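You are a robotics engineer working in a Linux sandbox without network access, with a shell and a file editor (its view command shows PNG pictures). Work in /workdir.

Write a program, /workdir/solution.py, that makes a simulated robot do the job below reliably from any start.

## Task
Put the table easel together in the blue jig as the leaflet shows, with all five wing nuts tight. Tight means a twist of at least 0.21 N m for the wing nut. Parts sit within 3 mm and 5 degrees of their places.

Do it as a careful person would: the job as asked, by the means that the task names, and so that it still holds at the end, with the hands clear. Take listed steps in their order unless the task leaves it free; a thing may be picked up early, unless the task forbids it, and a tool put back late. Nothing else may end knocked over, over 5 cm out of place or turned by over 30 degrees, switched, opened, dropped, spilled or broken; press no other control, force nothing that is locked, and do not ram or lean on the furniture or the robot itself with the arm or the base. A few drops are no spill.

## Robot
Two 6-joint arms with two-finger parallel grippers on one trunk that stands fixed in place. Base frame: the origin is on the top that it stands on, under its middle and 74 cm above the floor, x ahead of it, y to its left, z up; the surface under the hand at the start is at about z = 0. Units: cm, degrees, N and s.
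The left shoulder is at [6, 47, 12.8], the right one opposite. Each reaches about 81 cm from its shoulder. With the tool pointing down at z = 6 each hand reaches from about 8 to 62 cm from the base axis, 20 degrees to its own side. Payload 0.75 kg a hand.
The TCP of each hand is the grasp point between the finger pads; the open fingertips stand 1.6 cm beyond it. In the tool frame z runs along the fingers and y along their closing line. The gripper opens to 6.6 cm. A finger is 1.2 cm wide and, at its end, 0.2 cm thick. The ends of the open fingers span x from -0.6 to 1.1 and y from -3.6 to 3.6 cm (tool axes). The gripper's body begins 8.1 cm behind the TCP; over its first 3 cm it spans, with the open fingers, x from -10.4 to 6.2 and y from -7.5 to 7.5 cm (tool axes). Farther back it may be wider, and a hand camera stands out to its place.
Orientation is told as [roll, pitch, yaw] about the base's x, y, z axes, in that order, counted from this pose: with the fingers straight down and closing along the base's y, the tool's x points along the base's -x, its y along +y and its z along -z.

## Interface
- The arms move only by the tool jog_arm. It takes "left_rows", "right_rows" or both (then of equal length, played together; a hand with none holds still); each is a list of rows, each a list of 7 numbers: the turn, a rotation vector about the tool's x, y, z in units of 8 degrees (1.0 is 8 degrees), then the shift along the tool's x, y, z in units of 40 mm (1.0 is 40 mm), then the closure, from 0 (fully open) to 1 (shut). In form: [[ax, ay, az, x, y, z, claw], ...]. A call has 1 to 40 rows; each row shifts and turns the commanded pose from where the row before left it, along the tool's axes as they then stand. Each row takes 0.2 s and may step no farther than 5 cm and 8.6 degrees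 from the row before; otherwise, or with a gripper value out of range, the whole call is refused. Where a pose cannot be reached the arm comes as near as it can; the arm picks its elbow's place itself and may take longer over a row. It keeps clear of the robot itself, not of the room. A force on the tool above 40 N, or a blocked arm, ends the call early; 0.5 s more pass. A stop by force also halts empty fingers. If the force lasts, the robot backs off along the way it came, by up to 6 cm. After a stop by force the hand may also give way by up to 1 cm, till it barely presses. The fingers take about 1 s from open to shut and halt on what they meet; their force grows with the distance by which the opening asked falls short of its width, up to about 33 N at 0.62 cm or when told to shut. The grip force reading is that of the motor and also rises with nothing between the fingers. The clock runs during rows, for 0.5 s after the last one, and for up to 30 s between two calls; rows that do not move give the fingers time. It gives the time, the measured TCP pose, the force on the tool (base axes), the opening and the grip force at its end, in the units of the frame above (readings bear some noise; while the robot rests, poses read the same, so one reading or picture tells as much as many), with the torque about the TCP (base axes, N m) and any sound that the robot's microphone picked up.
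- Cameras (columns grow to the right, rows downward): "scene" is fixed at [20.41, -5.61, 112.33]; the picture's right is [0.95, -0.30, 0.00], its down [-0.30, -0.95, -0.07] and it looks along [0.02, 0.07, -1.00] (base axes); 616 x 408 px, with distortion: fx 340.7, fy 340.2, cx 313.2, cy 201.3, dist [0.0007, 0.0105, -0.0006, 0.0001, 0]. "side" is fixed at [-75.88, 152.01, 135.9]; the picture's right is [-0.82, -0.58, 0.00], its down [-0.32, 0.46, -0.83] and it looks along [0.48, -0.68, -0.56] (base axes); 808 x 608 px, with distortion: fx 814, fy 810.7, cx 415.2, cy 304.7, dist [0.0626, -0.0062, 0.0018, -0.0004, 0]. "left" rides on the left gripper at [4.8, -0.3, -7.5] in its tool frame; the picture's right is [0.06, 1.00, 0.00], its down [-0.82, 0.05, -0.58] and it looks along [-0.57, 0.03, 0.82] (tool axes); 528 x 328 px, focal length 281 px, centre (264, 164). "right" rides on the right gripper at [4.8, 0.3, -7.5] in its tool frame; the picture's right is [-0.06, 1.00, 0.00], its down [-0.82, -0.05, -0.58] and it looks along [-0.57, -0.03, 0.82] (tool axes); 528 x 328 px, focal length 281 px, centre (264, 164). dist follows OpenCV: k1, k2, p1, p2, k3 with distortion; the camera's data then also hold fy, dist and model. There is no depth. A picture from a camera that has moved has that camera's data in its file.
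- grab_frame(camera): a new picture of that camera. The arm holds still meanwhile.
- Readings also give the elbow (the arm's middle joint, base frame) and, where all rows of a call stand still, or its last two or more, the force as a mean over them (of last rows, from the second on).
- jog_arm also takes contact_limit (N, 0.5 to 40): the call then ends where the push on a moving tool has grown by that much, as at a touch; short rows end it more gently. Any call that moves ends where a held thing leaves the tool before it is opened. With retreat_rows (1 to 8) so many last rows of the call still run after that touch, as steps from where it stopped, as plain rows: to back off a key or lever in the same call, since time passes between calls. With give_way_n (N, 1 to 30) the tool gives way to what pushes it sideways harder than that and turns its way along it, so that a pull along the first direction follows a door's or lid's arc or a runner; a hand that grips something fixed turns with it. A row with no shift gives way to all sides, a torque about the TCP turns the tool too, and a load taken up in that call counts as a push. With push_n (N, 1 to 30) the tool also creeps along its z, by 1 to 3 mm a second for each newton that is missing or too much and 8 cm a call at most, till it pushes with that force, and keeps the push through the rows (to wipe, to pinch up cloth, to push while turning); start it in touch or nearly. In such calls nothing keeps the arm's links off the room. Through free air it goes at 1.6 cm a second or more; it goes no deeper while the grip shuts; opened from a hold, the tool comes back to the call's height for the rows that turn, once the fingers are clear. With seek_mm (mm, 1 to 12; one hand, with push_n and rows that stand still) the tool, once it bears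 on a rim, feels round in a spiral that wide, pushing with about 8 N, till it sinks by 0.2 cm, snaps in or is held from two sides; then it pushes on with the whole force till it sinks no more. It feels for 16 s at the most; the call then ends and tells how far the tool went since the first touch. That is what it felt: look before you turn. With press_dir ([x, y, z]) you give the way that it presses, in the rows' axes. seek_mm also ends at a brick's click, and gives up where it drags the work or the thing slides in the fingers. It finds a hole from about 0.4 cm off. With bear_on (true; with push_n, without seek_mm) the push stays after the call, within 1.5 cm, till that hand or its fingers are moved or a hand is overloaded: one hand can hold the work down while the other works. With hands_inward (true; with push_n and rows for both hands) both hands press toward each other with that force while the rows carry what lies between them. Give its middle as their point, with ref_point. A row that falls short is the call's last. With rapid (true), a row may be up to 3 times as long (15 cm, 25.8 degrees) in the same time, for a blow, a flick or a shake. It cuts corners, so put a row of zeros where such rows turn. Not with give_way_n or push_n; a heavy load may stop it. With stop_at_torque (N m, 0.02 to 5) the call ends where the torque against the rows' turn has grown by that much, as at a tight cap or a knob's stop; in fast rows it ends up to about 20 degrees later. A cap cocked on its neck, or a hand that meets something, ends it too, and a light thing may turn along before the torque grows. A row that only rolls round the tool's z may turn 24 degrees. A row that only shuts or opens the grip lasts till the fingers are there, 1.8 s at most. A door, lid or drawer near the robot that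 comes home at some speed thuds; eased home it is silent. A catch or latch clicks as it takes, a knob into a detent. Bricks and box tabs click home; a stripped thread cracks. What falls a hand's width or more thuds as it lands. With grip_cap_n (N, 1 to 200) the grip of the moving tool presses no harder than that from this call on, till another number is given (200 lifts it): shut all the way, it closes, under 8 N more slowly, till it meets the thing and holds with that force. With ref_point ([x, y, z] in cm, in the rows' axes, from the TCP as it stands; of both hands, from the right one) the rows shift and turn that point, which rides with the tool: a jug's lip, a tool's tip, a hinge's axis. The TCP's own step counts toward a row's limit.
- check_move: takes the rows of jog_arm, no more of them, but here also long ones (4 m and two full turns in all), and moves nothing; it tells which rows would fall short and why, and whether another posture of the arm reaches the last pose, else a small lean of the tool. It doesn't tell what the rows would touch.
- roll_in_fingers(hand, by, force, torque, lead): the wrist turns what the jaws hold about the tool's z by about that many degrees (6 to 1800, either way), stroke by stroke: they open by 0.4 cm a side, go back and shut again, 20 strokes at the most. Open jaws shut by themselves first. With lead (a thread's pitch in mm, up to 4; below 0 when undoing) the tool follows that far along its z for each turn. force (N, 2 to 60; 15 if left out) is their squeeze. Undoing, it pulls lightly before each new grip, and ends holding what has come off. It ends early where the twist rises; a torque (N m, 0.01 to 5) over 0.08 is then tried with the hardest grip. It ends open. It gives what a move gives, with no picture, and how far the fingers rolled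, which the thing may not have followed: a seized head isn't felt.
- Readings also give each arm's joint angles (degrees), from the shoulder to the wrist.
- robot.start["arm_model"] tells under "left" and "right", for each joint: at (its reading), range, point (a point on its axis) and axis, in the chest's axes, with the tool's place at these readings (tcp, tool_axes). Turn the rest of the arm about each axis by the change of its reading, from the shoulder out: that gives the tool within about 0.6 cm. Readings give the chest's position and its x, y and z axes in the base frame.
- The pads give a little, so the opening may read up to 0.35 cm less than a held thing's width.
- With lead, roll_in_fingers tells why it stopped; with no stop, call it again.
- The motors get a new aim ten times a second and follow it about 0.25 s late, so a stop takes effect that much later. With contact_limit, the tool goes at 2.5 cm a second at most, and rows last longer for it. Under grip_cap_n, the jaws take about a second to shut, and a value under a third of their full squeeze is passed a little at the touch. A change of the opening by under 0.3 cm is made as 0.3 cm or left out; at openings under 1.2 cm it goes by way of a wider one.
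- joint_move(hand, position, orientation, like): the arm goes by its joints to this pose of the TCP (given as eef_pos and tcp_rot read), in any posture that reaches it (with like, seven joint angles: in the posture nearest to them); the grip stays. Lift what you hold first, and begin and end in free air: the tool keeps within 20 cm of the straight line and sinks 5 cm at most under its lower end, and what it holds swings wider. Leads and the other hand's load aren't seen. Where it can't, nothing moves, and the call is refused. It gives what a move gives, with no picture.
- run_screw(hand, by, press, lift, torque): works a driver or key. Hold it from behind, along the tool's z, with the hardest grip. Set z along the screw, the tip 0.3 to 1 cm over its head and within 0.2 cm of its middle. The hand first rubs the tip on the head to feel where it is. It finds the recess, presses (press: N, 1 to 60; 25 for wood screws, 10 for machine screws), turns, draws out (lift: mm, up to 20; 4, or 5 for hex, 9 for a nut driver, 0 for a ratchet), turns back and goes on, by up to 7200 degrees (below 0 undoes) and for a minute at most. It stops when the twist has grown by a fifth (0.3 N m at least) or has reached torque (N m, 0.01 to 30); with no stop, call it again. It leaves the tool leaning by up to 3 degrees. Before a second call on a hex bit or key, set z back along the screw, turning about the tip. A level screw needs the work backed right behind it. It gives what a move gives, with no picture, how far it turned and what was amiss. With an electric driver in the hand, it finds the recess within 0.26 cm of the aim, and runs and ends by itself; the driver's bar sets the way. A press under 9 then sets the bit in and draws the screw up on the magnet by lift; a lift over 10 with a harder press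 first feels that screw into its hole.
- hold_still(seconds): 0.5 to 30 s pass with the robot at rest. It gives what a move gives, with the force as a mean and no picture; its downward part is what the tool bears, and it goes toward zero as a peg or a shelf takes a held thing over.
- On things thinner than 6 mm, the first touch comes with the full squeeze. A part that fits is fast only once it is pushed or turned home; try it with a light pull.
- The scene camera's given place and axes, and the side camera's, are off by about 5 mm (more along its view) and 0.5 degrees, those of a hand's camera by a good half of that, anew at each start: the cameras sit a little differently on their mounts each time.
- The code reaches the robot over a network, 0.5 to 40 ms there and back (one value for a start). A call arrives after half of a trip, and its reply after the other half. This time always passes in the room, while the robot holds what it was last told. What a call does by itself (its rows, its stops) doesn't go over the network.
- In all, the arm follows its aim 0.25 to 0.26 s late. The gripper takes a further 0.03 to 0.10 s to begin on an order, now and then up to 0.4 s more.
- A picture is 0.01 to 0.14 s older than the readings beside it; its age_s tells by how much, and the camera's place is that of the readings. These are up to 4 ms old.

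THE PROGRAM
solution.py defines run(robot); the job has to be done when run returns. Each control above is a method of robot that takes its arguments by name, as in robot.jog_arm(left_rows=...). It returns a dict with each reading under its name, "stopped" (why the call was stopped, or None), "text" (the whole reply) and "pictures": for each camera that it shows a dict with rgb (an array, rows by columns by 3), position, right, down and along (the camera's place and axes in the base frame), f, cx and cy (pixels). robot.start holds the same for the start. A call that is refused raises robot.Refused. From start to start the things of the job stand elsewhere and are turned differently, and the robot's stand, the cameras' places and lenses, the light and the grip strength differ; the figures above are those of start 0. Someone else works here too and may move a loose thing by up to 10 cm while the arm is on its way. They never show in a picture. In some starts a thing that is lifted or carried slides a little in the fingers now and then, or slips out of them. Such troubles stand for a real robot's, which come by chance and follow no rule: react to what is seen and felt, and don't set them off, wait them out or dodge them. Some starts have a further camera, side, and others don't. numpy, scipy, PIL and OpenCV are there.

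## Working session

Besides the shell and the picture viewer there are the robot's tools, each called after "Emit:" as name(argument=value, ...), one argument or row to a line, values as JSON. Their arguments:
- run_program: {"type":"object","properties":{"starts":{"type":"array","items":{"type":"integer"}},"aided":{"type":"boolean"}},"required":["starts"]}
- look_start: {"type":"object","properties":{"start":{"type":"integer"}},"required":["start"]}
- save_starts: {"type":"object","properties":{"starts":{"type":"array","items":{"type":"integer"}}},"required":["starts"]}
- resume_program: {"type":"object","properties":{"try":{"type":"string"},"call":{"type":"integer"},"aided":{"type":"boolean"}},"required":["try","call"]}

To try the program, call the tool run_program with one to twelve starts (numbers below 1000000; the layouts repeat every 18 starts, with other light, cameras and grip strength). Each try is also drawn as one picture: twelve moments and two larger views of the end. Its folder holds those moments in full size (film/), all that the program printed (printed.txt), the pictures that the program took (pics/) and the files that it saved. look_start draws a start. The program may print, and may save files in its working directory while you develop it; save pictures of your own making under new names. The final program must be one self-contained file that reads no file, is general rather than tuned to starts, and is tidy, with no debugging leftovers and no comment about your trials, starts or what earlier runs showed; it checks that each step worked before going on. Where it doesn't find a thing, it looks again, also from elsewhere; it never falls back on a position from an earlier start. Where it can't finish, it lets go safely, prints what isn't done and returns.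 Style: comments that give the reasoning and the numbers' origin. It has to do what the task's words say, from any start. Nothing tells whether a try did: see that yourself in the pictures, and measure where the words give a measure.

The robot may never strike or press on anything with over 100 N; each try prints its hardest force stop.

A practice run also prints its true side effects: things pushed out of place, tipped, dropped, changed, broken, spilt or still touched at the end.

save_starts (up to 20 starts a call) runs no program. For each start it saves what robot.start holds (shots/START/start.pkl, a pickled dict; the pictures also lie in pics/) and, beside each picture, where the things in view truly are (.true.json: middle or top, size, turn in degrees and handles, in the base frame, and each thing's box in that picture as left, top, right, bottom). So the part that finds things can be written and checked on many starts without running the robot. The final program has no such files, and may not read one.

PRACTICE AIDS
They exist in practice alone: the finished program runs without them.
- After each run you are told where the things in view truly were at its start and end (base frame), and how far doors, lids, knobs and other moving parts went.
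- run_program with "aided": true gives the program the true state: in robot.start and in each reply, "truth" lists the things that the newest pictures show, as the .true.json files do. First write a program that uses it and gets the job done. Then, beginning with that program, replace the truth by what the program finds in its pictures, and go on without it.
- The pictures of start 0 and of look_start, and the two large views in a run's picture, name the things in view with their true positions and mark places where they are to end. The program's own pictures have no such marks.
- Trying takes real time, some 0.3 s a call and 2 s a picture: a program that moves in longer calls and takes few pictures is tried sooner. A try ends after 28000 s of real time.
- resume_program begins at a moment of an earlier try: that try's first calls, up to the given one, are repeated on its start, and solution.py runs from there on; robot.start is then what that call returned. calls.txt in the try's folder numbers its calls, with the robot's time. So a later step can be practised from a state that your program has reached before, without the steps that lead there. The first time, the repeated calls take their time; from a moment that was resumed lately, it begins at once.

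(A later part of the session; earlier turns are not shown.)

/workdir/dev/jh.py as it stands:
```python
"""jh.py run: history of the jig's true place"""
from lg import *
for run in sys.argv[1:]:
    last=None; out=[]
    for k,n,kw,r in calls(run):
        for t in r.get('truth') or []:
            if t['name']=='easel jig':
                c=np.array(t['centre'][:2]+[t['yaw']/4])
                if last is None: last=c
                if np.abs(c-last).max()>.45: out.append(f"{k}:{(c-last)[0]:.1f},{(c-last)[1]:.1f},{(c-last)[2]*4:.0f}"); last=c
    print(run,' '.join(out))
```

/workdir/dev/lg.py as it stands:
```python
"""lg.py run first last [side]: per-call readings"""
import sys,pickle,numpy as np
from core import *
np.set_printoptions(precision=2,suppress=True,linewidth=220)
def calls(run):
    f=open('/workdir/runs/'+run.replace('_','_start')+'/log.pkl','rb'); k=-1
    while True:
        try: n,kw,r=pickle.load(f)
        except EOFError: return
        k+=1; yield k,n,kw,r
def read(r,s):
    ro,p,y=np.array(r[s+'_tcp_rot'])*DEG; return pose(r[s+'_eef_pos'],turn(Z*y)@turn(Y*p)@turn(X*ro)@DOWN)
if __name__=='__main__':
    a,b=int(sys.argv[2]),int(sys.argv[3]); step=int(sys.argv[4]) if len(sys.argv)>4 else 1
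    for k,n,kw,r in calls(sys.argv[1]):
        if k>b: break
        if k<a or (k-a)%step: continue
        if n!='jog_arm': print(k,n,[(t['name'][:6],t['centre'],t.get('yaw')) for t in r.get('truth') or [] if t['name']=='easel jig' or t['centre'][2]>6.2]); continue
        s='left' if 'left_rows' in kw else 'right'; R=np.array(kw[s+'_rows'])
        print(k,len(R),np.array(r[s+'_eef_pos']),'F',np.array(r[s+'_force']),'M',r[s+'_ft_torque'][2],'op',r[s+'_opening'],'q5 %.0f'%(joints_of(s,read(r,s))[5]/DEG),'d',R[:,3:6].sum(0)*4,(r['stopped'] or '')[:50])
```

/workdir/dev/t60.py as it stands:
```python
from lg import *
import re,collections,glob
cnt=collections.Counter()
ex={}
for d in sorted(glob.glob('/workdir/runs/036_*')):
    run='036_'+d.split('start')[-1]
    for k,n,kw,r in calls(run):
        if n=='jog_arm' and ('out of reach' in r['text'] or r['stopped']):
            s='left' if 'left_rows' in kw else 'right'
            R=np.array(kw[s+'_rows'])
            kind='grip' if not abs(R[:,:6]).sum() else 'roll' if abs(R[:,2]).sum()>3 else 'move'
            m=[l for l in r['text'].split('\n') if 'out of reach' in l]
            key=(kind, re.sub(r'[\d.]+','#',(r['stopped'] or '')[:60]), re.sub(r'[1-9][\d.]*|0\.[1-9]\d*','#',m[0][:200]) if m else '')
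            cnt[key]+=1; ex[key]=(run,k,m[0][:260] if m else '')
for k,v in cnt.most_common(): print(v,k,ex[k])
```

Emit:
run_program(
  starts=[254,255,256,258,259,260,261,263,265,267,269,270],
  aided=true,
)

```text
start 254: the program ran to its end; ended at 2117 s after 1453 calls; force stops 0; side effects: none; picture: runs/037_start254/film.png
truly, at the start (base frame, cm): picture ledge middle [38.0, -31.1, 3.8], turned 0.0 degrees; head rail middle [37.6, -49.5, 3.0], turned 2.0 degrees; easel leg middle [32.1, 37.2, 1.7], turned -98.0 degrees; easel leg middle [35.5, 28.3, 1.7], turned -98.0 degrees; easel mast middle [34.9, 22.7, 1.7], turned -98.0 degrees; hinged prop middle [43.9, 15.9, 1.5], turned -98.0 degrees; thick washer middle [47.0, -45.1, 2.1], turned -90.0 degrees; wing nut middle [20.2, -34.1, 0.5], turned -169.0 degrees; wing nut middle [50.4, -52.1, 0.9], turned -148.0 degrees; wing nut middle [48.1, -41.4, 1.6], turned -179.0 degrees; wing nut middle [29.0, -43.0, 1.6], turned -114.0 degrees; wing nut middle [48.7, -24.3, 0.5], turned 32.0 degrees; leg board middle [35.2, 25.5, 0.6], turned -98.0 degrees; rail board middle [38.0, -39.1, 1.0], turned -90.0 degrees; blue team shirt middle [65.4, 32.0, 3.1], its own corners (two of the hem, then the upper outer ends) [[68.6, 33.2, 0.9], [66.0, 33.8, 0.1], [59.6, 40.7, 0.1], [68.1, 22.1, 0.2]], the middle of its top edge [61.0, 30.4, 0.2], 21% lying open; prop leg middle [31.9, 17.4, 1.6], turned to 0.0 degrees (shut 0.0, open 30.0)
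truly, at the end (base frame, cm): picture ledge middle [26.6, -6.6, 4.3], turned 90.0 degrees; head rail middle [44.6, -6.5, 5.7], turned 90.0 degrees; easel leg middle [33.9, 1.3, 5.5], turned -100.0 degrees; easel leg middle [33.9, -14.4, 5.5], turned -80.0 degrees; easel mast middle [38.4, -6.6, 5.5], turned -90.0 degrees; hinged prop middle [43.5, -6.6, 6.5], turned -90.0 degrees; thick washer middle [44.5, -6.6, 6.5], turned -89.0 degrees; wing nut middle [44.5, -12.5, 7.0], turned -30.0 degrees; wing nut middle [44.6, -0.5, 7.0], turned -165.0 degrees; wing nut middle [26.5, 2.6, 7.0], turned -35.0 degrees; wing nut middle [44.6, -6.5, 7.6], turned 157.0 degrees; wing nut middle [26.6, -15.8, 7.0], turned -43.0 degrees; rail board middle [38.0, -39.1, 1.0], turned -90.0 degrees; leg board middle [35.2, 25.5, 0.6], turned -98.0 degrees; prop leg middle [31.4, -6.6, 6.6], turned to 0.0 degrees (shut 0.0, open 30.0); easel jig middle [35.6, -6.6, 2.4], turned -90.0 degrees
truly, parts that move: prop leg turns from 0 (shut) to 30 (open) degrees: 0 at the start, 0 to 0 on the way, 0 at the end

start 255: the program ran to its end; ended at 2103 s after 1535 calls; force stops 0; side effects: none; picture: runs/037_start255/film.png
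truly, at the start (base frame, cm): picture ledge middle [38.7, -29.8, 3.8], turned -1.0 degrees; head rail middle [38.5, -35.0, 3.0], turned -1.0 degrees; easel leg middle [37.2, 34.3, 1.7], turned -98.0 degrees; easel leg middle [36.4, 28.7, 1.7], turned -98.0 degrees; easel mast middle [35.8, 23.2, 1.7], turned -98.0 degrees; hinged prop middle [44.8, 16.3, 1.5], turned -98.0 degrees; thick washer middle [47.3, -44.0, 2.1], turned -91.0 degrees; wing nut middle [21.6, -32.7, 0.5], turned 76.0 degrees; wing nut middle [51.4, -47.8, 1.6], turned -36.0 degrees; wing nut middle [32.2, -46.1, 1.6], turned -74.0 degrees; wing nut middle [38.9, -44.5, 1.6], turned -19.0 degrees; wing nut middle [51.4, -34.6, 1.6], turned -20.0 degrees; rail board middle [38.5, -37.8, 1.0], turned -91.0 degrees; leg board middle [36.1, 25.9, 0.6], turned -98.0 degrees; easel jig middle [35.5, -6.6, 2.4], turned -90.0 degrees; blue team shirt middle [65.4, 32.0, 3.1], its own corners (two of the hem, then the upper outer ends) [[68.6, 33.2, 0.9], [66.0, 33.8, 0.1], [59.6, 40.7, 0.1], [68.1, 22.1, 0.2]], the middle of its top edge [61.0, 30.4, 0.2], 21% lying open
truly, at the end (base frame, cm): picture ledge middle [26.6, -6.5, 4.3], turned -90.0 degrees; head rail middle [44.6, -6.5, 5.7], turned 90.0 degrees; easel leg middle [33.9, 1.3, 5.5], turned -100.0 degrees; easel leg middle [33.9, -14.4, 5.5], turned -80.0 degrees; easel mast middle [38.4, -6.5, 5.5], turned -90.0 degrees; hinged prop middle [43.4, -6.5, 6.5], turned -91.0 degrees; thick washer middle [44.5, -6.6, 6.5], turned 105.0 degrees; wing nut middle [26.5, -15.7, 7.0], turned 148.0 degrees; wing nut middle [44.6, -0.5, 7.0], turned 22.0 degrees; wing nut middle [26.6, 2.7, 7.0], turned -45.0 degrees; wing nut middle [44.6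, -6.5, 7.6], turned 157.0 degrees; wing nut middle [44.5, -12.5, 7.0], turned -39.0 degrees; rail board middle [38.0, -37.8, 1.0], turned -92.0 degrees; leg board middle [36.1, 25.9, 0.6], turned -98.0 degrees; prop leg middle [31.3, -6.4, 6.6], turned to 0.0 degrees (shut 0.0, open 30.0); easel jig middle [35.5, -6.5, 2.4], turned -90.0 degrees
truly, parts that move: prop leg turns from 0 (shut) to 30 (open) degrees: 0 at the start, 0 to 0.3 on the way, 0 at the end
Trouble with the left leg: the left arm was stopped in row 10 (left hand): the held thing left the tool; the commanded pose is now the measured one.

start 256: the program ran to its end; ended at 2235 s after 1551 calls; force stops 0; side effects: none; picture: runs/037_start256/film.png
truly, at the start (base frame, cm): picture ledge middle [35.3, -20.1, 2.7], turned 1.0 degrees; head rail middle [51.9, -28.6, 3.0], turned -16.0 degrees; easel leg middle [34.5, 36.8, 1.7], turned 91.0 degrees; easel leg middle [35.9, 31.0, 1.7], turned -83.0 degrees; easel mast middle [36.7, 25.4, 1.7], turned -83.0 degrees; hinged prop middle [42.6, 21.7, 1.5], turned 98.0 degrees; thick washer middle [47.0, -40.1, 2.1], turned -90.0 degrees; wing nut middle [23.2, -27.1, 0.9], turned 55.0 degrees; wing nut middle [37.4, -37.5, 1.6], turned 10.0 degrees; wing nut middle [38.1, -44.1, 1.6], turned 52.0 degrees; wing nut middle [43.3, -45.3, 1.4], turned 67.0 degrees; wing nut middle [46.8, -44.2, 1.6], turned 106.0 degrees; easel jig middle [35.5, -1.6, 2.4], turned -90.0 degrees; rail board middle [38.0, -34.1, 1.0], turned -90.0 degrees; leg board middle [36.3, 28.2, 0.6], turned -83.0 degrees; easel leaflet middle [64.6, -0.9, 13.3], turned -91.0 degrees
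truly, at the end (base frame, cm): picture ledge middle [27.4, 1.4, 4.3], turned 82.0 degrees; head rail middle [45.2, -1.0, 5.7], turned 82.0 degrees; easel leg middle [35.6, 8.3, 5.5], turned -108.0 degrees; easel leg middle [33.5, -7.4, 5.5], turned -87.0 degrees; easel mast middle [39.1, -0.1, 5.5], turned -98.0 degrees; hinged prop middle [44.2, -0.9, 6.5], turned -100.0 degrees; thick washer middle [45.2, -0.9, 6.5], turned -13.0 degrees; wing nut middle [26.2, -7.7, 7.0], turned -50.0 degrees; wing nut middle [44.4, -6.9, 7.0], turned -100.0 degrees; wing nut middle [45.2, -1.0, 7.6], turned 1.0 degrees; wing nut middle [46.0, 5.0, 7.0], turned 69.0 degrees; wing nut middle [28.6, 10.5, 7.0], turned -15.0 degrees; rail board middle [37.9, -34.1, 1.0], turned -90.0 degrees; leg board middle [36.5, 28.6, 0.6], turned -84.0 degrees; prop leg middle [32.2, 1.2, 6.6], turned to 0.0 degrees (shut 0.0, open 30.0); blue team shirt middle [65.4, 37.0, 3.1], its own corners (two of the hem, then the upper outer ends) [[68.6, 38.2, 0.9], [66.0, 38.8, 0.1], [59.6, 45.7, 0.1], [68.1, 27.1, 0.2]], the middle of its top edge [61.0, 35.4, 0.2], 21% lying open
truly, parts that move: prop leg turns from 0 (shut) to 30 (open) degrees: 0 at the start, 0 to 0 on the way, 0 at the end
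Trouble with the ledge's left nut: the fork has slipped off the nut.

start 258: the program ran to its end; ended at 2014 s after 1432 calls; force stops 0; side effects: none; picture: runs/037_start258/film.png
truly, at the start (base frame, cm): picture ledge middle [34.0, -20.2, 2.7], turned -3.0 degrees; head rail middle [24.1, -28.1, 3.0], turned 174.0 degrees; easel leg middle [33.3, 39.4, 1.7], turned -92.0 degrees; easel leg middle [33.0, 33.8, 1.7], turned -92.0 degrees; easel mast middle [32.9, 28.2, 1.7], turned -92.0 degrees; hinged prop middle [36.8, 20.0, 1.7], turned -84.0 degrees; thick washer middle [43.0, -40.2, 2.1], turned -89.0 degrees; wing nut middle [20.5, -36.9, 1.6], turned -55.0 degrees; wing nut middle [37.9, -37.2, 1.6], turned -159.0 degrees; wing nut middle [33.6, -43.5, 1.6], turned -55.0 degrees; wing nut middle [47.3, -31.8, 1.6], turned 45.0 degrees; wing nut middle [39.2, -42.0, 1.6], turned -47.0 degrees; easel jig middle [30.5, -1.6, 2.4], turned -90.0 degrees; rail board middle [33.9, -34.3, 1.0], turned -89.0 degrees; prop leg middle [24.7, 18.8, 1.3], turned to 0.0 degrees (shut 0.0, open 30.0); easel leaflet middle [61.3, -6.5, 13.3], turned -89.0 degrees
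truly, at the end (base frame, cm): picture ledge middle [21.7, -1.1, 4.3], turned -91.0 degrees; head rail middle [39.7, -1.3, 5.7], turned 89.0 degrees; easel leg middle [29.1, 6.7, 5.5], turned -101.0 degrees; easel leg middle [28.9, -9.0, 5.5], turned -81.0 degrees; easel mast middle [33.6, -1.2, 5.5], turned -91.0 degrees; hinged prop middle [38.7, -1.3, 6.5], turned -92.0 degrees; thick washer middle [39.7, -1.3, 6.5], turned -82.0 degrees; wing nut middle [39.7, -1.3, 7.6], turned -158.0 degrees; wing nut middle [39.6, -7.3, 7.0], turned -37.0 degrees; wing nut middle [39.8, 4.7, 7.0], turned 145.0 degrees; wing nut middle [21.6, -10.3, 7.0], turned -43.0 degrees; wing nut middle [21.8, 8.1, 7.0], turned 36.0 degrees; leg board middle [33.0, 31.0, 0.6], turned -92.0 degrees; rail board middle [33.8, -34.3, 1.0], turned -89.0 degrees; blue team shirt middle [60.4, 37.1, 3.1], its own corners (two of the hem, then the upper outer ends) [[63.6, 38.2, 0.9], [61.0, 38.9, 0.1], [54.6, 45.7, 0.1], [63.1, 27.1, 0.2]], the middle of its top edge [56.0, 35.4, 0.2], 21% lying open; prop leg middle [26.5, -0.9, 6.6], turned to 0.0 degrees (shut 0.0, open 30.0)
truly, parts that move: prop leg turns from 0 (shut) to 30 (open) degrees: 0 at the start, 0 to 0.2 on the way, 0 at the end

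start 259: the program ran to its end; ended at 2919 s after 2229 calls; force stops 0; side effects: none; picture: runs/037_start259/film.png
truly, at the start (base frame, cm): picture ledge middle [38.6, -21.8, 1.5], turned 180.0 degrees; head rail middle [32.4, -35.5, 3.0], turned -175.0 degrees; easel leg middle [35.7, 36.2, 1.7], turned -88.0 degrees; easel leg middle [35.9, 30.6, 1.7], turned -88.0 degrees; easel mast middle [36.2, 25.0, 1.7], turned -88.0 degrees; hinged prop middle [47.5, 21.2, 1.5], turned -70.0 degrees; thick washer middle [48.1, -45.0, 2.1], turned -92.0 degrees; wing nut middle [20.2, -32.5, 0.5], turned -93.0 degrees; wing nut middle [29.0, -44.2, 1.6], turned -154.0 degrees; wing nut middle [30.2, -48.9, 1.6], turned 157.0 degrees; wing nut middle [43.7, -47.9, 1.6], turned 165.0 degrees; wing nut middle [39.1, -47.1, 1.6], turned 117.0 degrees; leg board middle [36.1, 27.8, 0.6], turned -88.0 degrees; rail board middle [39.3, -38.7, 1.0], turned -92.0 degrees; blue team shirt middle [65.4, 32.0, 3.1], its own corners (two of the hem, then the upper outer ends) [[68.6, 33.2, 0.9], [66.0, 33.8, 0.1], [59.6, 40.7, 0.1], [68.1, 22.1, 0.2]], the middle of its top edge [61.0, 30.4, 0.2], 21% lying open; prop leg middle [36.0, 17.1, 1.6], turned to 0.0 degrees (shut 0.0, open 30.0)
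truly, at the end (base frame, cm): picture ledge middle [27.7, -5.6, 4.3], turned 91.0 degrees; head rail middle [45.7, -5.2, 5.7], turned -89.0 degrees; easel leg middle [35.3, -13.3, 5.5], turned -79.0 degrees; easel leg middle [35.0, 2.4, 5.5], turned -99.0 degrees; easel mast middle [39.6, -5.3, 5.5], turned -89.0 degrees; hinged prop middle [44.7, -5.2, 6.5], turned -89.0 degrees; thick washer middle [45.7, -5.2, 6.5], turned -142.0 degrees; wing nut middle [27.9, -14.8, 7.0], turned 149.0 degrees; wing nut middle [45.9, -11.2, 7.0], turned -30.0 degrees; wing nut middle [27.6, 3.6, 7.0], turned -38.0 degrees; wing nut middle [45.6, 0.8, 7.0], turned 2.0 degrees; wing nut middle [45.7, -5.2, 7.6], turned 163.0 degrees; leg board middle [36.1, 27.8, 0.6], turned -88.0 degrees; rail board middle [39.3, -38.7, 1.0], turned -92.0 degrees; prop leg middle [32.5, -5.5, 6.6], turned to 0.0 degrees (shut 0.0, open 30.0); easel jig middle [36.7, -5.4, 2.4], turned -89.0 degrees
truly, parts that move: prop leg turns from 0 (shut) to 30 (open) degrees: 0 at the start, 0 to 1 on the way, 0 at the end
Trouble with the ledge: no ledge is to be seen.
Trouble with the ledge: no ledge is to be seen.
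Trouble with the head rail: the right arm was stopped in row 6 (right hand): the held thing left the tool; the commanded pose is now the measured one.
Trouble with the right leg: the left arm was stopped in row 6 (left hand): the held thing left the tool; the commanded pose is now the measured one.
Trouble with the prop: the prop does not go into its seat.
Trouble with the prop: the prop does not go into its seat.
Trouble with the prop: the prop is no longer where it was.
Trouble with the prop: the prop does not go into its seat.

start 260: the program ran to its end; ended at 2232 s after 1571 calls; force stops 0; side effects: none; picture: runs/037_start260/film.png
truly, at the start (base frame, cm): picture ledge middle [32.5, -25.8, 3.8], turned 5.0 degrees; head rail middle [32.9, -31.0, 3.0], turned 5.0 degrees; easel leg middle [31.9, 39.9, 1.7], turned -89.0 degrees; easel leg middle [32.0, 34.3, 1.7], turned -89.0 degrees; easel mast middle [32.3, 28.8, 1.7], turned -89.0 degrees; hinged prop middle [42.3, 23.4, 1.5], turned -89.0 degrees; thick washer middle [42.6, -39.0, 2.1], turned -85.0 degrees; wing nut middle [18.5, -34.9, 0.9], turned 50.0 degrees; wing nut middle [24.5, -45.3, 1.6], turned 23.0 degrees; wing nut middle [40.7, -42.7, 1.6], turned -158.0 degrees; wing nut middle [46.5, -37.6, 1.6], turned -110.0 degrees; wing nut middle [28.1, -35.7, 1.6], turned -34.0 degrees; easel jig middle [30.5, -1.6, 2.4], turned -90.0 degrees; prop leg middle [30.1, 23.1, 1.6], turned to 0.0 degrees (shut 0.0, open 30.0); easel leaflet middle [60.9, -1.1, 13.3], turned -91.0 degrees; rail board middle [33.2, -33.7, 1.0], turned -85.0 degrees
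truly, at the end (base frame, cm): picture ledge middle [21.9, 0.8, 4.3], turned 86.0 degrees; head rail middle [39.9, -0.3, 5.7], turned 86.0 degrees; easel leg middle [29.7, 8.3, 5.5], turned -103.0 degrees; easel leg middle [28.7, -7.5, 5.5], turned -84.0 degrees; easel mast middle [33.8, 0.1, 5.5], turned -93.0 degrees; hinged prop middle [38.9, -0.1, 6.5], turned -93.0 degrees; thick washer middle [39.8, -0.3, 6.5], turned -49.0 degrees; wing nut middle [39.5, -6.3, 7.0], turned -36.0 degrees; wing nut middle [40.3, 5.7, 7.0], turned 137.0 degrees; wing nut middle [22.5, 10.0, 7.0], turned 178.0 degrees; wing nut middle [39.9, -0.3, 7.6], turned 17.0 degrees; wing nut middle [21.4, -8.3, 7.0], turned -40.0 degrees; rail board middle [33.2, -33.7, 1.0], turned -85.0 degrees; leg board middle [32.2, 31.6, 0.6], turned -89.0 degrees; blue team shirt middle [60.4, 37.1, 3.1], its own corners (two of the hem, then the upper outer ends) [[63.6, 38.2, 0.9], [61.0, 38.9, 0.1], [54.6, 45.7, 0.1], [63.1, 27.1, 0.2]], the middle of its top edge [56.0, 35.4, 0.2], 21% lying open; prop leg middle [26.7, 0.5, 6.6], turned to 0.0 degrees (shut 0.0, open 30.0)
truly, parts that move: prop leg turns from 0 (shut) to 30 (open) degrees: 0 at the start, 0 to 0 on the way, 0 at the end
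Trouble with the ledge's left nut: the fork has slipped off the nut.

start 261: the program ran to its end; ended at 2125 s after 1560 calls; force stops 0; side effects: none; picture: runs/037_start261/film.png
truly, at the start (base frame, cm): picture ledge middle [20.0, -27.7, 3.8], turned 157.0 degrees; head rail middle [28.0, -36.3, 3.0], turned 0.0 degrees; easel leg middle [26.1, 36.7, 1.7], turned -92.0 degrees; easel leg middle [25.9, 31.1, 1.7], turned -92.0 degrees; easel mast middle [25.8, 25.5, 1.7], turned -92.0 degrees; hinged prop middle [38.6, 19.2, 1.5], turned 98.0 degrees; thick washer middle [37.0, -45.1, 2.1], turned -90.0 degrees; wing nut middle [16.2, -35.8, 1.6], turned 94.0 degrees; wing nut middle [33.5, -41.7, 1.6], turned 63.0 degrees; wing nut middle [31.6, -48.1, 1.6], turned -110.0 degrees; wing nut middle [24.0, -42.2, 1.6], turned -119.0 degrees; wing nut middle [39.0, -40.7, 1.6], turned 126.0 degrees; rail board middle [28.0, -39.1, 1.0], turned -90.0 degrees; blue team shirt middle [55.4, 32.0, 3.1], its own corners (two of the hem, then the upper outer ends) [[58.6, 33.2, 0.9], [56.0, 33.8, 0.1], [49.6, 40.7, 0.1], [58.1, 22.1, 0.1]], the middle of its top edge [51.0, 30.4, 0.2], 21% lying open; leg board middle [25.8, 28.3, 0.6], turned -92.0 degrees; prop leg middle [50.6, 20.8, 1.4], turned to -0.0 degrees (shut 0.0, open 30.0)
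truly, at the end (base frame, cm): picture ledge middle [16.8, -5.6, 4.3], turned 89.0 degrees; head rail middle [34.8, -5.8, 5.7], turned 90.0 degrees; easel leg middle [24.1, 2.2, 5.5], turned -101.0 degrees; easel leg middle [24.1, -13.6, 5.5], turned -80.0 degrees; easel mast middle [28.7, -5.8, 5.5], turned -90.0 degrees; hinged prop middle [33.7, -5.7, 6.5], turned -90.0 degrees; thick washer middle [34.7, -5.8, 6.5], turned -94.0 degrees; wing nut middle [16.7, -14.8, 7.0], turned -76.0 degrees; wing nut middle [34.8, -5.8, 7.6], turned -34.0 degrees; wing nut middle [34.8, 0.2, 7.0], turned 166.0 degrees; wing nut middle [34.7, -11.8, 7.0], turned -42.0 degrees; wing nut middle [16.9, 3.6, 7.0], turned -39.0 degrees; rail board middle [28.0, -39.1, 1.0], turned -90.0 degrees; leg board middle [25.8, 28.3, 0.6], turned -92.0 degrees; blue team shirt middle [55.4, 32.0, 3.1], its own corners (two of the hem, then the upper outer ends) [[58.6, 33.2, 0.9], [56.0, 33.8, 0.1], [49.6, 40.7, 0.1], [58.2, 22.2, 0.1]], the middle of its top edge [51.0, 30.4, 0.2], 21% lying open; prop leg middle [21.6, -5.6, 6.6], turned to 0.0 degrees (shut 0.0, open 30.0)
truly, parts that move: prop leg turns from 0 (shut) to 30 (open) degrees: -0 at the start, -0 to 0.3 on the way, 0 at the end

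start 263: the program ran to its end; ended at 2032 s after 1406 calls; force stops 0; side effects: none; picture: runs/037_start263/film.png
truly, at the start (base frame, cm): picture ledge middle [33.1, -23.3, 3.8], turned 1.0 degrees; head rail middle [36.3, -27.0, 3.0], turned 1.0 degrees; easel leg middle [31.9, 37.0, 1.7], turned -90.0 degrees; easel leg middle [31.9, 31.4, 1.7], turned -90.0 degrees; easel mast middle [32.0, 25.8, 1.7], turned -90.0 degrees; hinged prop middle [42.0, 20.2, 1.5], turned -90.0 degrees; thick washer middle [42.3, -37.2, 2.1], turned -89.0 degrees; wing nut middle [17.6, -35.7, 0.9], turned 86.0 degrees; wing nut middle [26.5, -37.6, 1.6], turned 159.0 degrees; wing nut middle [33.2, -37.0, 1.6], turned 129.0 degrees; wing nut middle [36.3, -41.9, 1.6], turned 68.0 degrees; wing nut middle [40.3, -31.5, 1.6], turned 85.0 degrees; easel jig middle [30.5, -1.6, 2.4], turned -90.0 degrees; prop leg middle [29.8, 20.2, 1.6], turned to 0.0 degrees (shut 0.0, open 30.0); rail board middle [33.3, -31.3, 1.0], turned -89.0 degrees; easel leaflet middle [60.5, -6.1, 13.3], turned -91.0 degrees
truly, at the end (base frame, cm): picture ledge middle [21.5, -1.6, 4.3], turned 90.0 degrees; head rail middle [39.5, -1.7, 5.7], turned 89.0 degrees; easel leg middle [28.9, 6.2, 5.5], turned -100.0 degrees; easel leg middle [28.8, -9.6, 5.5], turned -80.0 degrees; easel mast middle [33.4, -1.7, 5.5], turned -90.0 degrees; hinged prop middle [38.5, -1.7, 6.5], turned -90.0 degrees; thick washer middle [39.5, -1.8, 6.5], turned -88.0 degrees; wing nut middle [21.6, 7.6, 7.0], turned 130.0 degrees; wing nut middle [39.5, -1.7, 7.6], turned 21.0 degrees; wing nut middle [39.5, -7.7, 7.0], turned -42.0 degrees; wing nut middle [39.6, 4.3, 7.0], turned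 137.0 degrees; wing nut middle [21.5, -10.8, 7.0], turned -36.0 degrees; rail board middle [33.2, -31.3, 1.0], turned -89.0 degrees; leg board middle [32.0, 28.6, 0.6], turned -90.0 degrees; blue team shirt middle [60.4, 37.1, 3.1], its own corners (two of the hem, then the upper outer ends) [[63.6, 38.2, 0.9], [61.0, 38.9, 0.1], [54.6, 45.7, 0.1], [63.1, 27.1, 0.2]], the middle of its top edge [56.0, 35.4, 0.2], 21% lying open; prop leg middle [26.3, -1.7, 6.6], turned to 0.0 degrees (shut 0.0, open 30.0)
truly, parts that move: prop leg turns from 0 (shut) to 30 (open) degrees: 0 at the start, 0 to 0 on the way, 0 at the end

start 265: the program ran to its end; ended at 1940 s after 1395 calls; force stops 0; side effects: none; picture: runs/037_start265/film.png
truly, at the start (base frame, cm): picture ledge middle [37.9, -24.5, 3.8], turned 154.0 degrees; head rail middle [37.4, -32.5, 3.0], turned 0.0 degrees; easel leg middle [38.4, 41.7, 1.7], turned -91.0 degrees; easel leg middle [38.3, 36.1, 1.7], turned -91.0 degrees; easel mast middle [38.4, 30.5, 1.7], turned -91.0 degrees; hinged prop middle [48.2, 24.8, 1.5], turned -91.0 degrees; thick washer middle [46.4, -41.3, 2.1], turned -90.0 degrees; wing nut middle [24.3, -33.0, 1.6], turned -46.0 degrees; wing nut middle [29.1, -39.3, 1.6], turned 108.0 degrees; wing nut middle [49.9, -43.7, 1.6], turned -114.0 degrees; wing nut middle [50.9, -34.2, 1.6], turned -137.0 degrees; wing nut middle [42.4, -37.1, 1.6], turned 15.0 degrees; easel jig middle [35.5, -1.6, 2.4], turned -90.0 degrees; rail board middle [37.4, -35.3, 1.0], turned -90.0 degrees; prop leg middle [36.0, 25.0, 1.6], turned to 0.0 degrees (shut 0.0, open 30.0); easel leaflet middle [64.7, -2.6, 13.3], turned -86.0 degrees
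truly, at the end (base frame, cm): picture ledge middle [26.8, -1.3, 4.3], turned 90.0 degrees; head rail middle [44.8, -1.2, 5.7], turned 90.0 degrees; easel leg middle [34.0, 6.6, 5.5], turned -100.0 degrees; easel leg middle [34.2, -9.2, 5.5], turned -79.0 degrees; easel mast middle [38.7, -1.3, 5.5], turned -90.0 degrees; hinged prop middle [43.8, -1.3, 6.5], turned -89.0 degrees; thick washer middle [44.7, -1.2, 6.5], turned 158.0 degrees; wing nut middle [26.9, -10.5, 7.0], turned -37.0 degrees; wing nut middle [26.7, 7.9, 7.0], turned 38.0 degrees; wing nut middle [44.7, 4.8, 7.0], turned -86.0 degrees; wing nut middle [44.8, -1.2, 7.6], turned 8.0 degrees; wing nut middle [44.8, -7.2, 7.0], turned 152.0 degrees; leg board middle [38.4, 33.3, 0.6], turned -91.0 degrees; rail board middle [37.4, -35.2, 1.0], turned -90.0 degrees; blue team shirt middle [65.4, 37.1, 3.1], its own corners (two of the hem, then the upper outer ends) [[68.6, 38.2, 0.9], [66.0, 38.9, 0.1], [59.6, 45.7, 0.1], [68.1, 27.1, 0.2]], the middle of its top edge [61.0, 35.4, 0.2], 21% lying open; prop leg middle [31.6, -1.5, 6.6], turned to 0.0 degrees (shut 0.0, open 30.0)
truly, parts that move: prop leg turns from 0 (shut) to 30 (open) degrees: 0 at the start, 0 to 0 on the way, 0 at the end

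start 267: the program ran to its end; ended at 2236 s after 1629 calls; force stops 0; side effects: none; picture: runs/037_start267/film.png
truly, at the start (base frame, cm): picture ledge middle [37.7, -23.9, 3.8], turned 2.0 degrees; head rail middle [45.0, -27.3, 3.0], turned 0.0 degrees; easel leg middle [34.8, 39.7, 1.7], turned -91.0 degrees; easel leg middle [34.7, 34.1, 1.7], turned -91.0 degrees; easel mast middle [34.6, 28.5, 1.7], turned -91.0 degrees; hinged prop middle [37.5, 23.0, 1.5], turned -70.0 degrees; thick washer middle [47.3, -37.5, 2.1], turned -88.0 degrees; wing nut middle [23.4, -28.7, 1.0], turned 102.0 degrees; wing nut middle [45.5, -32.7, 1.6], turned 33.0 degrees; wing nut middle [29.5, -28.5, 1.6], turned 133.0 degrees; wing nut middle [28.5, -43.2, 1.6], turned 28.0 degrees; wing nut middle [41.5, -44.1, 0.8], turned 114.0 degrees; easel jig middle [35.5, -1.6, 2.4], turned -90.0 degrees; prop leg middle [26.1, 18.9, 1.6], turned to 0.0 degrees (shut 0.0, open 30.0); easel leaflet middle [64.6, -3.4, 13.3], turned -89.0 degrees; rail board middle [38.0, -31.9, 1.0], turned -88.0 degrees
truly, at the end (base frame, cm): picture ledge middle [26.8, -1.0, 4.3], turned 89.0 degrees; head rail middle [44.7, -1.1, 5.7], turned 89.0 degrees; easel leg middle [34.1, 6.8, 5.5], turned -101.0 degrees; easel leg middle [34.0, -8.9, 5.5], turned -80.0 degrees; easel mast middle [38.6, -1.1, 5.5], turned -91.0 degrees; hinged prop middle [43.7, -1.1, 6.5], turned -91.0 degrees; thick washer middle [44.7, -1.2, 6.5], turned -44.0 degrees; wing nut middle [44.7, -7.1, 7.0], turned 157.0 degrees; wing nut middle [44.7, -1.1, 7.6], turned 9.0 degrees; wing nut middle [26.6, -10.2, 7.0], turned -31.0 degrees; wing nut middle [26.9, 8.2, 7.0], turned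 34.0 degrees; wing nut middle [44.8, 4.9, 7.0], turned 120.0 degrees; leg board middle [34.7, 31.3, 0.6], turned -91.0 degrees; rail board middle [38.0, -31.8, 1.0], turned -88.0 degrees; prop leg middle [31.5, -1.0, 6.6], turned to 0.0 degrees (shut 0.0, open 30.0); blue team shirt middle [65.4, 37.0, 3.1], its own corners (two of the hem, then the upper outer ends) [[68.6, 38.2, 0.9], [66.0, 38.8, 0.1], [59.6, 45.7, 0.1], [68.1, 27.1, 0.2]], the middle of its top edge [61.0, 35.4, 0.2], 21% lying open
truly, parts that move: prop leg turns from 0 (shut) to 30 (open) degrees: 0 at the start, 0 to 0.1 on the way, 0 at the end

start 269: the program ran to its end; ended at 2288 s after 1633 calls; force stops 0; side effects: none; picture: runs/037_start269/film.png
truly, at the start (base frame, cm): picture ledge middle [37.1, -24.2, 3.8], turned 0.0 degrees; head rail middle [37.1, -29.4, 3.0], turned 0.0 degrees; easel leg middle [34.5, 36.0, 1.7], turned -91.0 degrees; easel leg middle [34.4, 30.4, 1.7], turned -91.0 degrees; easel mast middle [34.5, 24.8, 1.7], turned -91.0 degrees; hinged prop middle [32.4, 19.2, 1.5], turned 90.0 degrees; thick washer middle [46.2, -38.2, 2.1], turned -90.0 degrees; wing nut middle [18.1, -32.8, 0.5], turned 175.0 degrees; wing nut middle [28.4, -45.3, 0.5], turned 17.0 degrees; wing nut middle [33.2, -35.0, 2.0], turned -50.0 degrees; wing nut middle [36.6, -40.7, 2.0], turned -30.0 degrees; wing nut middle [50.6, -30.5, 1.6], turned -126.0 degrees; easel jig middle [35.5, -1.6, 2.4], turned -90.0 degrees; prop leg middle [44.6, 19.1, 1.6], turned to 0.0 degrees (shut 0.0, open 30.0); rail board middle [37.1, -32.2, 1.0], turned -90.0 degrees; leg board middle [34.5, 27.6, 0.6], turned -91.0 degrees
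truly, at the end (base frame, cm): picture ledge middle [28.7, -1.1, 4.3], turned 88.0 degrees; head rail middle [46.7, -1.6, 5.7], turned 88.0 degrees; easel leg middle [36.3, 6.6, 5.5], turned -102.0 degrees; easel leg middle [35.8, -9.2, 5.5], turned -82.0 degrees; easel mast middle [40.5, -1.5, 5.5], turned -92.0 degrees; hinged prop middle [45.6, -1.6, 6.5], turned -92.0 degrees; thick washer middle [46.6, -1.6, 6.5], turned 160.0 degrees; wing nut middle [46.7, -1.6, 7.6], turned -6.0 degrees; wing nut middle [46.9, 4.4, 7.0], turned 97.0 degrees; wing nut middle [46.5, -7.6, 7.0], turned 83.0 degrees; wing nut middle [29.0, 8.1, 7.0], turned -152.0 degrees; wing nut middle [28.4, -10.3, 7.0], turned 137.0 degrees; rail board middle [37.2, -32.1, 1.0], turned -90.0 degrees; leg board middle [34.5, 27.6, 0.6], turned -91.0 degrees; prop leg middle [33.4, -1.2, 6.6], turned to 0.0 degrees (shut 0.0, open 30.0); blue team shirt middle [65.4, 37.1, 3.1], its own corners (two of the hem, then the upper outer ends) [[68.6, 38.2, 0.9], [66.0, 38.9, 0.1], [59.6, 45.7, 0.1], [68.1, 27.1, 0.2]], the middle of its top edge [61.0, 35.4, 0.2], 21% lying open
truly, parts that move: prop leg turns from 0 (shut) to 30 (open) degrees: 0 at the start, 0 to 0.2 on the way, 0 at the end
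Trouble with the head rail's right nut: the fork has slipped off the nut.
Trouble with the middle nut: the fork has slipped off the nut.

start 270: the program ran to its end; ended at 2297 s after 1602 calls; force stops 0; side effects: none; picture: runs/037_start270/film.png
truly, at the start (base frame, cm): picture ledge middle [27.0, -21.9, 3.7], turned -154.0 degrees; head rail middle [33.0, -31.3, 3.0], turned 0.0 degrees; easel leg middle [32.0, 42.7, 1.7], turned -88.0 degrees; easel leg middle [32.3, 37.1, 1.7], turned -88.0 degrees; easel mast middle [32.6, 31.5, 1.7], turned -88.0 degrees; hinged prop middle [44.8, 27.4, 1.5], turned -68.0 degrees; thick washer middle [42.0, -40.1, 2.1], turned -90.0 degrees; wing nut middle [17.5, -38.3, 0.5], turned -100.0 degrees; wing nut middle [26.6, -46.2, 0.9], turned -134.0 degrees; wing nut middle [40.6, -26.3, 1.6], turned 7.0 degrees; wing nut middle [32.8, -46.0, 1.0], turned 153.0 degrees; wing nut middle [46.4, -34.7, 1.6], turned 20.0 degrees; easel jig middle [30.5, -1.6, 2.4], turned -90.0 degrees; rail board middle [33.0, -34.1, 1.0], turned -90.0 degrees; prop leg middle [33.6, 22.8, 1.6], turned to 0.0 degrees (shut 0.0, open 30.0); easel leaflet middle [61.5, -10.6, 13.3], turned -91.0 degrees
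truly, at the end (base frame, cm): picture ledge middle [22.2, -0.5, 4.3], turned -90.0 degrees; head rail middle [40.2, -0.5, 5.7], turned 90.0 degrees; easel leg middle [29.5, 7.4, 5.5], turned -100.0 degrees; easel leg middle [29.6, -8.3, 5.5], turned -80.0 degrees; easel mast middle [34.1, -0.5, 5.5], turned -90.0 degrees; hinged prop middle [39.1, -0.5, 6.5], turned -90.0 degrees; thick washer middle [40.2, -0.5, 6.5], turned 91.0 degrees; wing nut middle [40.2, 5.5, 7.0], turned -174.0 degrees; wing nut middle [40.2, -0.5, 7.6], turned 20.0 degrees; wing nut middle [22.2, 8.7, 7.0], turned 36.0 degrees; wing nut middle [40.2, -6.5, 7.0], turned -43.0 degrees; wing nut middle [22.3, -9.7, 7.0], turned -39.0 degrees; rail board middle [33.6, -34.1, 1.0], turned -90.0 degrees; leg board middle [32.4, 34.3, 0.6], turned -88.0 degrees; blue team shirt middle [60.4, 37.1, 3.1], its own corners (two of the hem, then the upper outer ends) [[63.6, 38.2, 0.9], [61.0, 38.9, 0.1], [54.6, 45.7, 0.1], [63.1, 27.1, 0.2]], the middle of its top edge [56.0, 35.4, 0.2], 21% lying open; prop leg middle [27.0, -0.6, 6.6], turned to 0.0 degrees (shut 0.0, open 30.0)
truly, parts that move: prop leg turns from 0 (shut) to 30 (open) degrees: 0 at the start, 0 to 0 on the way, 0 at the end
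Trouble with the ledge's right nut: the nut does not sit in the fingers as it should.
Trouble with the head rail's right nut: the fingers did not close on the nut.
```

```bash
cd /workdir; for s in 256 260 269; do echo == $s; grep -n -B7 -A3 "slipped off" runs/037_start$s/notes.txt | cut -c1-190; done; cd dev; python jh.py 037_256 037_260 037_269 037_270 037_259 037_261 2>&1 | cut -c1-400 | head -40
```

```text
== 256
240-[1220|1717s] stroke k=12 off=0.02,-0.09,-1.03 lead=-0.09,0.06,0.00 seen=26.77,7.99,7.82 start=-45.00 tr=[27.1,8.4,7.0]y125.0t0
241-[1223|1726s] stroke k=13 off=0.13,0.16,-0.51 lead=-0.05,0.11,0.01 seen=26.77,7.99,7.82 start=-45.00 tr=[27.1,9.0,7.0]y73.0t0
242-[1226|1734s] stroke k=14 off=-0.06,-0.03,-1.06 lead=-0.10,0.05,0.00 seen=26.77,7.99,7.82 start=-45.00 tr=[27.2,9.0,7.0]y70.0t0
243-[1229|1738s] jig #126 r=0.13,0.48 n=231 moved=0.37,0.84,0.01,-0.03,-0.01,-2.10
244-[1229|1738s] JIG SLID #127 r=0.48 n=231 by=0.37,0.84,0.00,0.00,0.00,-2.10
245-[1230|1742s] stroke k=15 off=-0.13,0.15,-0.86 lead=-0.16,0.08,0.00 seen=27.07,8.97,7.76 start=-45.00 tr=[27.2,9.0,7.0]y68.0t0
246-[1233|1751s] stroke k=16 off=0.08,0.00,-0.57 lead=-0.14,0.06,-0.00 seen=27.07,8.97,7.76 start=-45.00 tr=[27.6,10.2,7.0]y-1.0t0
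247:[1235|1756s] TROUBLE step=the ledge's left nut why=the fork has slipped off the nut
248-[1244|1773s] JIG SLID #128 r=0.79 n=884 by=-0.08,1.09,0.00,0.00,0.00,-3.01
249-[1248|1783s] measured nut #130 score=0.85 gap=0.01,-0.01,-0.00,0.61,-0.74,-1.08 second=#129 tr=[28.0,10.7,7.0]y-2.0t0
250-[1275|1810s] settle k=1 off=0.15,-0.15,0.00 lead=0.11,-0.15,0.00
== 260
224-[1222|1695s] stroke k=8 off=0.07,0.11,-1.13 lead=-0.20,-0.02,-0.02 seen=21.48,7.84,7.87 start=-45.00 tr=[21.8,8.2,7.2]y-50.0t0
225-[1226|1703s] stroke k=9 off=-0.05,0.10,-1.05 lead=-0.25,-0.01,-0.02 seen=21.48,7.86,7.85 start=-45.00 tr=[21.8,8.2,7.2]y126.0t0
226-[1229|1710s] stroke k=10 off=0.12,0.04,-0.92 lead=-0.23,-0.03,-0.02 seen=21.48,7.86,7.85 start=-45.00 tr=[21.8,8.2,7.1]y-47.0t0
227-[1233|1719s] settle k=1 off=-0.10,0.03,-0.01 lead=-0.28,0.08,-0.02
228-[1233|1719s] stroke k=11 off=-0.04,0.10,-0.79 lead=-0.28,0.08,-0.02 seen=21.48,7.86,7.85 start=-45.00 tr=[21.8,8.2,7.1]y127.0t0
229-[1237|1726s] stroke k=12 off=0.19,-0.03,-1.12 lead=-0.24,0.03,-0.02 seen=21.47,7.87,7.87 start=-45.00 tr=[21.8,8.2,7.0]y-48.0t0
230-[1240|1734s] stroke k=13 off=-0.08,-0.00,-1.29 lead=-0.31,-0.01,-0.02 seen=21.47,7.87,7.87 start=-45.00 tr=[22.1,9.8,7.0]y-144.0t0
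231:[1242|1738s] TROUBLE step=the ledge's left nut why=the fork has slipped off the nut
232-[1251|1755s] JIG SLID #120 r=0.78 n=831 by=-0.12,1.41,0.00,0.00,0.00,-3.74
233-[1255|1765s] measured nut #122 score=0.87 gap=0.01,0.03,-0.01,0.33,0.19,35.14 second=#121 tr=[22.4,10.0,7.0]y-145.0t0
234-[1281|1791s] settle k=1 off=-0.10,-0.30,0.00 lead=-0.08,-0.23,0.00
== 269
151-[814|1057s] stroke k=7 off=0.07,-0.02,-0.35 lead=-0.18,-0.09,0.00 seen=43.91,-7.41,7.90 start=-45.00 tr=[44.6,-7.5,7.2]y-84.0t0
152-[817|1064s] stroke k=8 off=0.02,-0.05,-0.33 lead=-0.17,-0.11,0.00 seen=43.91,-7.41,7.90 start=-45.00 tr=[44.6,-7.5,7.2]y98.0t0
153-[821|1072s] stroke k=9 off=-0.07,-0.05,-0.39 lead=-0.20,-0.13,0.00 seen=43.90,-7.42,7.86 start=-45.00 tr=[44.6,-7.5,7.1]y-84.0t0
154-[824|1079s] stroke k=10 off=0.06,-0.08,-0.32 lead=-0.17,-0.17,0.00 seen=43.90,-7.42,7.86 start=-45.00 tr=[44.5,-7.5,7.1]y90.0t0
155-[827|1086s] stroke k=11 off=0.09,-0.06,-0.33 lead=-0.13,-0.19,0.00 seen=43.90,-7.42,7.86 start=-45.00 tr=[44.6,-7.5,7.0]y-83.0t0
156-[840|1104s] settle k=1 off=0.18,0.00,-0.00 lead=0.06,-0.14,-0.00
157-[840|1104s] stroke k=12 off=0.17,0.01,-0.45 lead=0.06,-0.14,-0.00 seen=43.90,-7.52,7.88 start=-39.00 tr=[44.5,-7.6,7.0]y96.0t0
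158:[850|1117s] TROUBLE step=the head rail's right nut why=the fork has slipped off the nut
159-[858|1130s] JIG SLID #92 r=0.59 n=393 by=0.24,0.21,0.00,0.00,0.00,1.31
160-[858|1130s] JIG SLID #93 r=0.86 n=548 by=0.00,-0.05,0.00,0.00,0.00,1.36
161-[862|1138s] measured nut #95 score=0.79 gap=0.03,0.00,-0.02,-0.37,0.06,94.29 second=#94 tr=[45.2,-6.9,7.0]y94.0t0
--
209-[1088|1480s] stroke k=0 off=0.16,-0.10,-0.42 lead=0.11,-0.07,0.03 seen=44.88,0.58,8.37 start=119.15 tr=[45.7,0.3,7.6]y9.0t0
210-[1097|1494s] JIG SLID #117 r=0.68 n=374 by=0.76,-1.43,0.00,0.00,0.00,-3.33
211-[1097|1494s] measured nut #119 score=0.81 gap=0.03,0.03,0.01,0.25,-0.34,9.54 second=#118 tr=[46.5,-1.6,7.6]y5.0t0
212-[1121|1523s] squeezed op=2.12 F=-4.90,-8.90,6.20 tr=[45.5,-1.3,6.5]y-85.0t0 jig=[37.6,-1.1,2.4]y-90.0t0
213-[1127|1532s] JIG SLID #120 r=0.76 n=298 by=0.20,0.53,0.00,0.00,0.00,-0.18
214-[1127|1532s] measured nut #122 score=0.78 gap=0.02,0.03,0.04,-0.28,-0.10,4.28 second=#121 tr=[46.6,-1.2,7.6]y5.0t0
215-[1144|1549s] stroke k=0 off=0.20,0.16,-0.54 lead=0.04,0.03,0.01 seen=45.78,-1.21,8.37 start=45.80 tr=[46.6,-1.2,7.6]y5.0t0
216:[1153|1560s] TROUBLE step=the middle nut why=the fork has slipped off the nut
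217-[1165|1584s] measured nut #124 score=0.85 gap=0.02,0.04,0.01,-0.79,0.20,165.21 second=#123 tr=[46.5,-1.3,7.6]y-15.0t0
218-[1182|1601s] settle k=1 off=0.11,-0.05,0.01 lead=0.15,0.05,0.03
219-[1182|1601s] stroke k=0 off=0.19,0.02,-0.47 lead=0.15,0.05,0.03 seen=45.68,-1.31,8.35 start=64.38 tr=[46.5,-1.3,7.6]y-15.0t0
037_256 1198:0.3,0.5,-1 1222:0.1,0.6,-2 1232:-0.1,0.7,-2 1502:0.2,0.3,-2
037_260 897:0.4,0.5,1 1239:-0.2,1.3,-4
037_269 847:0.4,0.5,1 1037:0.8,0.9,2 1090:0.5,-0.7,-2 1092:0.3,-0.6,-1 1615:0.1,0.2,-2
037_270 1548:0.2,0.5,-1 1566:0.4,0.5,1
037_259 1863:0.7,0.7,1 2204:0.5,0.4,0
037_261 1174:0.1,0.5,0
```

```bash
cd /workdir; grep -h "PRACTICE" -A8 runs/037_start254/notes.txt | cut -c1-200; grep -h "astray\|folded" runs/037_*/notes.txt | cut -c1-160; grep -c settle runs/037_*/notes.txt | tr '\n' ' '; grep -h " tight " runs/037_*/notes.txt | awk '{print $3,$4}' | sort | uniq -c | sort -k3 | awk '{printf "%s %s %s; ", $1,$2,$3}'; cd dev; sed -i 's/036/037/g' t60.py; python t60.py | cut -c1-330
```

```text
[608|756s] PRACTICE upside down 
[608|756s] shift nut arm=right cost=0.25 at=-0.00,0.90,0.16 lean=15.00 then=49.94 rest=180.00 to=40.00,-36.00,2.00 w=3.20 open=5.00
[610|762s] hover nut 0.88/69 #75 area=4.00 moved=-0.01,0.00,0.00
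[627|779s] gripped nut short=0.12 opening=3.09 miss=0.16,-0.13,-0.13,0.26,0.17,0.01 pressed=0.20 F=8.10
[642|801s] laid nut short=0.16 pressed=0.26 opening=3.09 F=9.30
[648|813s] nut? nut #76 rating=2.44 score=0.86 rest=0.12 p=40.03,-35.84,2.03 tilt=178.45 roll=1.48 tr=[40.5,-36.0,2.0]y3.0t180
[648|813s] shift nut arm=right cost=0.08 at=-0.32,0.00,0.11 lean=0.00 then=24.58 rest=155.00 to=38.00,-38.00,1.97 w=1.36 open=3.16
[650|821s] hover nut 0.71/62 #78 area=1.90 moved=0.10,0.03,-0.00
[668|839s] gripped nut short=0.08 opening=1.05 miss=-0.06,-0.55,-0.10,-0.36,0.68,-0.43 pressed=0.31 F=8.90
[1162|1641s] astray rise=0.29 swing=0.05 tr=[31.3,-6.7,6.6]yNonetNone
[1088|1436s] astray rise=-0.39 swing=0.73 tr=[31.2,-6.5,6.6]yNonetNone
[1090|1501s] astray rise=-0.28 swing=1.95 tr=[31.5,-0.8,6.6]yNonetNone
[1103|1470s] astray rise=-0.43 swing=1.36 tr=[26.5,-1.0,6.6]yNonetNone
[1911|2436s] astray rise=0.31 swing=0.02 tr=[32.1,-5.9,6.7]yNonetNone
[1938|2465s] folded tr=[32.1,-5.9,6.6]yNonetNone
[1097|1504s] astray rise=-0.11 swing=0.18 tr=[26.7,-1.1,6.6]yNonetNone
[1188|1544s] astray rise=-0.91 swing=0.46 tr=[21.5,-6.0,6.6]yNonetNone
[1057|1437s] astray rise=-0.27 swing=0.04 tr=[26.3,-1.6,6.6]yNonetNone
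[1039|1397s] astray rise=0.01 swing=0.54 tr=[31.6,-1.4,6.6]yNonetNone
[1062|1422s] folded tr=[31.6,-1.4,6.6]yNonetNone
[1102|1448s] astray rise=-0.29 swing=0.21 tr=[31.5,-1.2,6.6]yNonetNone
[1068|1450s] astray rise=0.16 swing=6.13 tr=[32.7,-1.9,6.6]yNonetNone
[1197|1626s] astray rise=0.46 swing=5.77 tr=[33.3,-2.5,6.6]yNonetNone
[1284|1737s] astray rise=-0.31 swing=0.15 tr=[33.2,-1.2,6.6]yNonetNone
[1243|1713s] astray rise=-0.15 swing=0.24 tr=[26.3,-1.5,6.6]yNonetNone
runs/037_start254/notes.txt:5 runs/037_start255/notes.txt:3 runs/037_start256/notes.txt:6 runs/037_start258/notes.txt:3 runs/037_start259/notes.txt:4 runs/037_start260/notes.txt:4 runs/037_start261/notes.txt:7 runs/037_start263/notes.txt:5 runs/037_start265/notes.txt:6 runs/037_start267/notes.txt:4 runs/037_start269/notes.txt:12 runs/037_start270/notes.txt:8 1 k=0 M=0.40; 1 k=12 M=0.40; 3 k=11 M=0.41; 3 k=12 M=0.41; 4 k=12 M=0.42; 1 k=11 M=0.43; 1 k=12 M=0.43; 2 k=12 M=0.44; 1 k=12 M=0.45; 3 k=11 M=0.45; 2 k=12 M=0.46; 3 k=11 M=0.46; 2 k=11 M=0.47; 2 k=12 M=0.47; 1 k=11 M=0.48; 2 k=12 M=0.48; 4 k=12 M=0.49; 3 k=12 M=0.51; 1 k=11 M=0.52; 3 k=12 M=0.52; 1 k=0 M=0.53; 2 k=12 M=0.53; 2 k=11 M=0.55; 4 k=11 M=0.56; 1 k=11 M=0.57; 1 k=11 M=0.58; 1 k=12 M=0.58; 1 k=0 M=0.60; 1 k=12 M=0.61; 1 k=0 M=0.71; 1 k=1 M=0.71; 1 k=12 M=0.78; 1 k=12 M=0.80; 1 k=14 M=0.82; 47 ('move', 'stopped in row # (right hand): the held thing left the tool;', '') ('037_270', 1339, '')
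43 ('roll', 'stopped in row # (right hand): the torque grew by the amount', '') ('037_270', 1590, '')
15 ('roll', 'stopped in row # (right hand): the torque grew by the amoun', '') ('037_270', 1038, '')
11 ('move', 'stopped in row # (left hand): the held thing left the tool; ', '') ('037_269', 1624, '')
10 ('roll', 'stopped in row # (left hand): the torque grew by the amount ', '') ('037_269', 1619, '')
1 ('move', 'stopped in row # (left hand): the held thing left the tool;', '') ('037_255', 302, '')
1 ('roll', 'stopped in row # (left hand): the torque grew by the amount', '') ('037_263', 1201, '')
1 ('roll', 'stopped in row # (right hand): the held thing left the tool;', '') ('037_269', 849, '')
```

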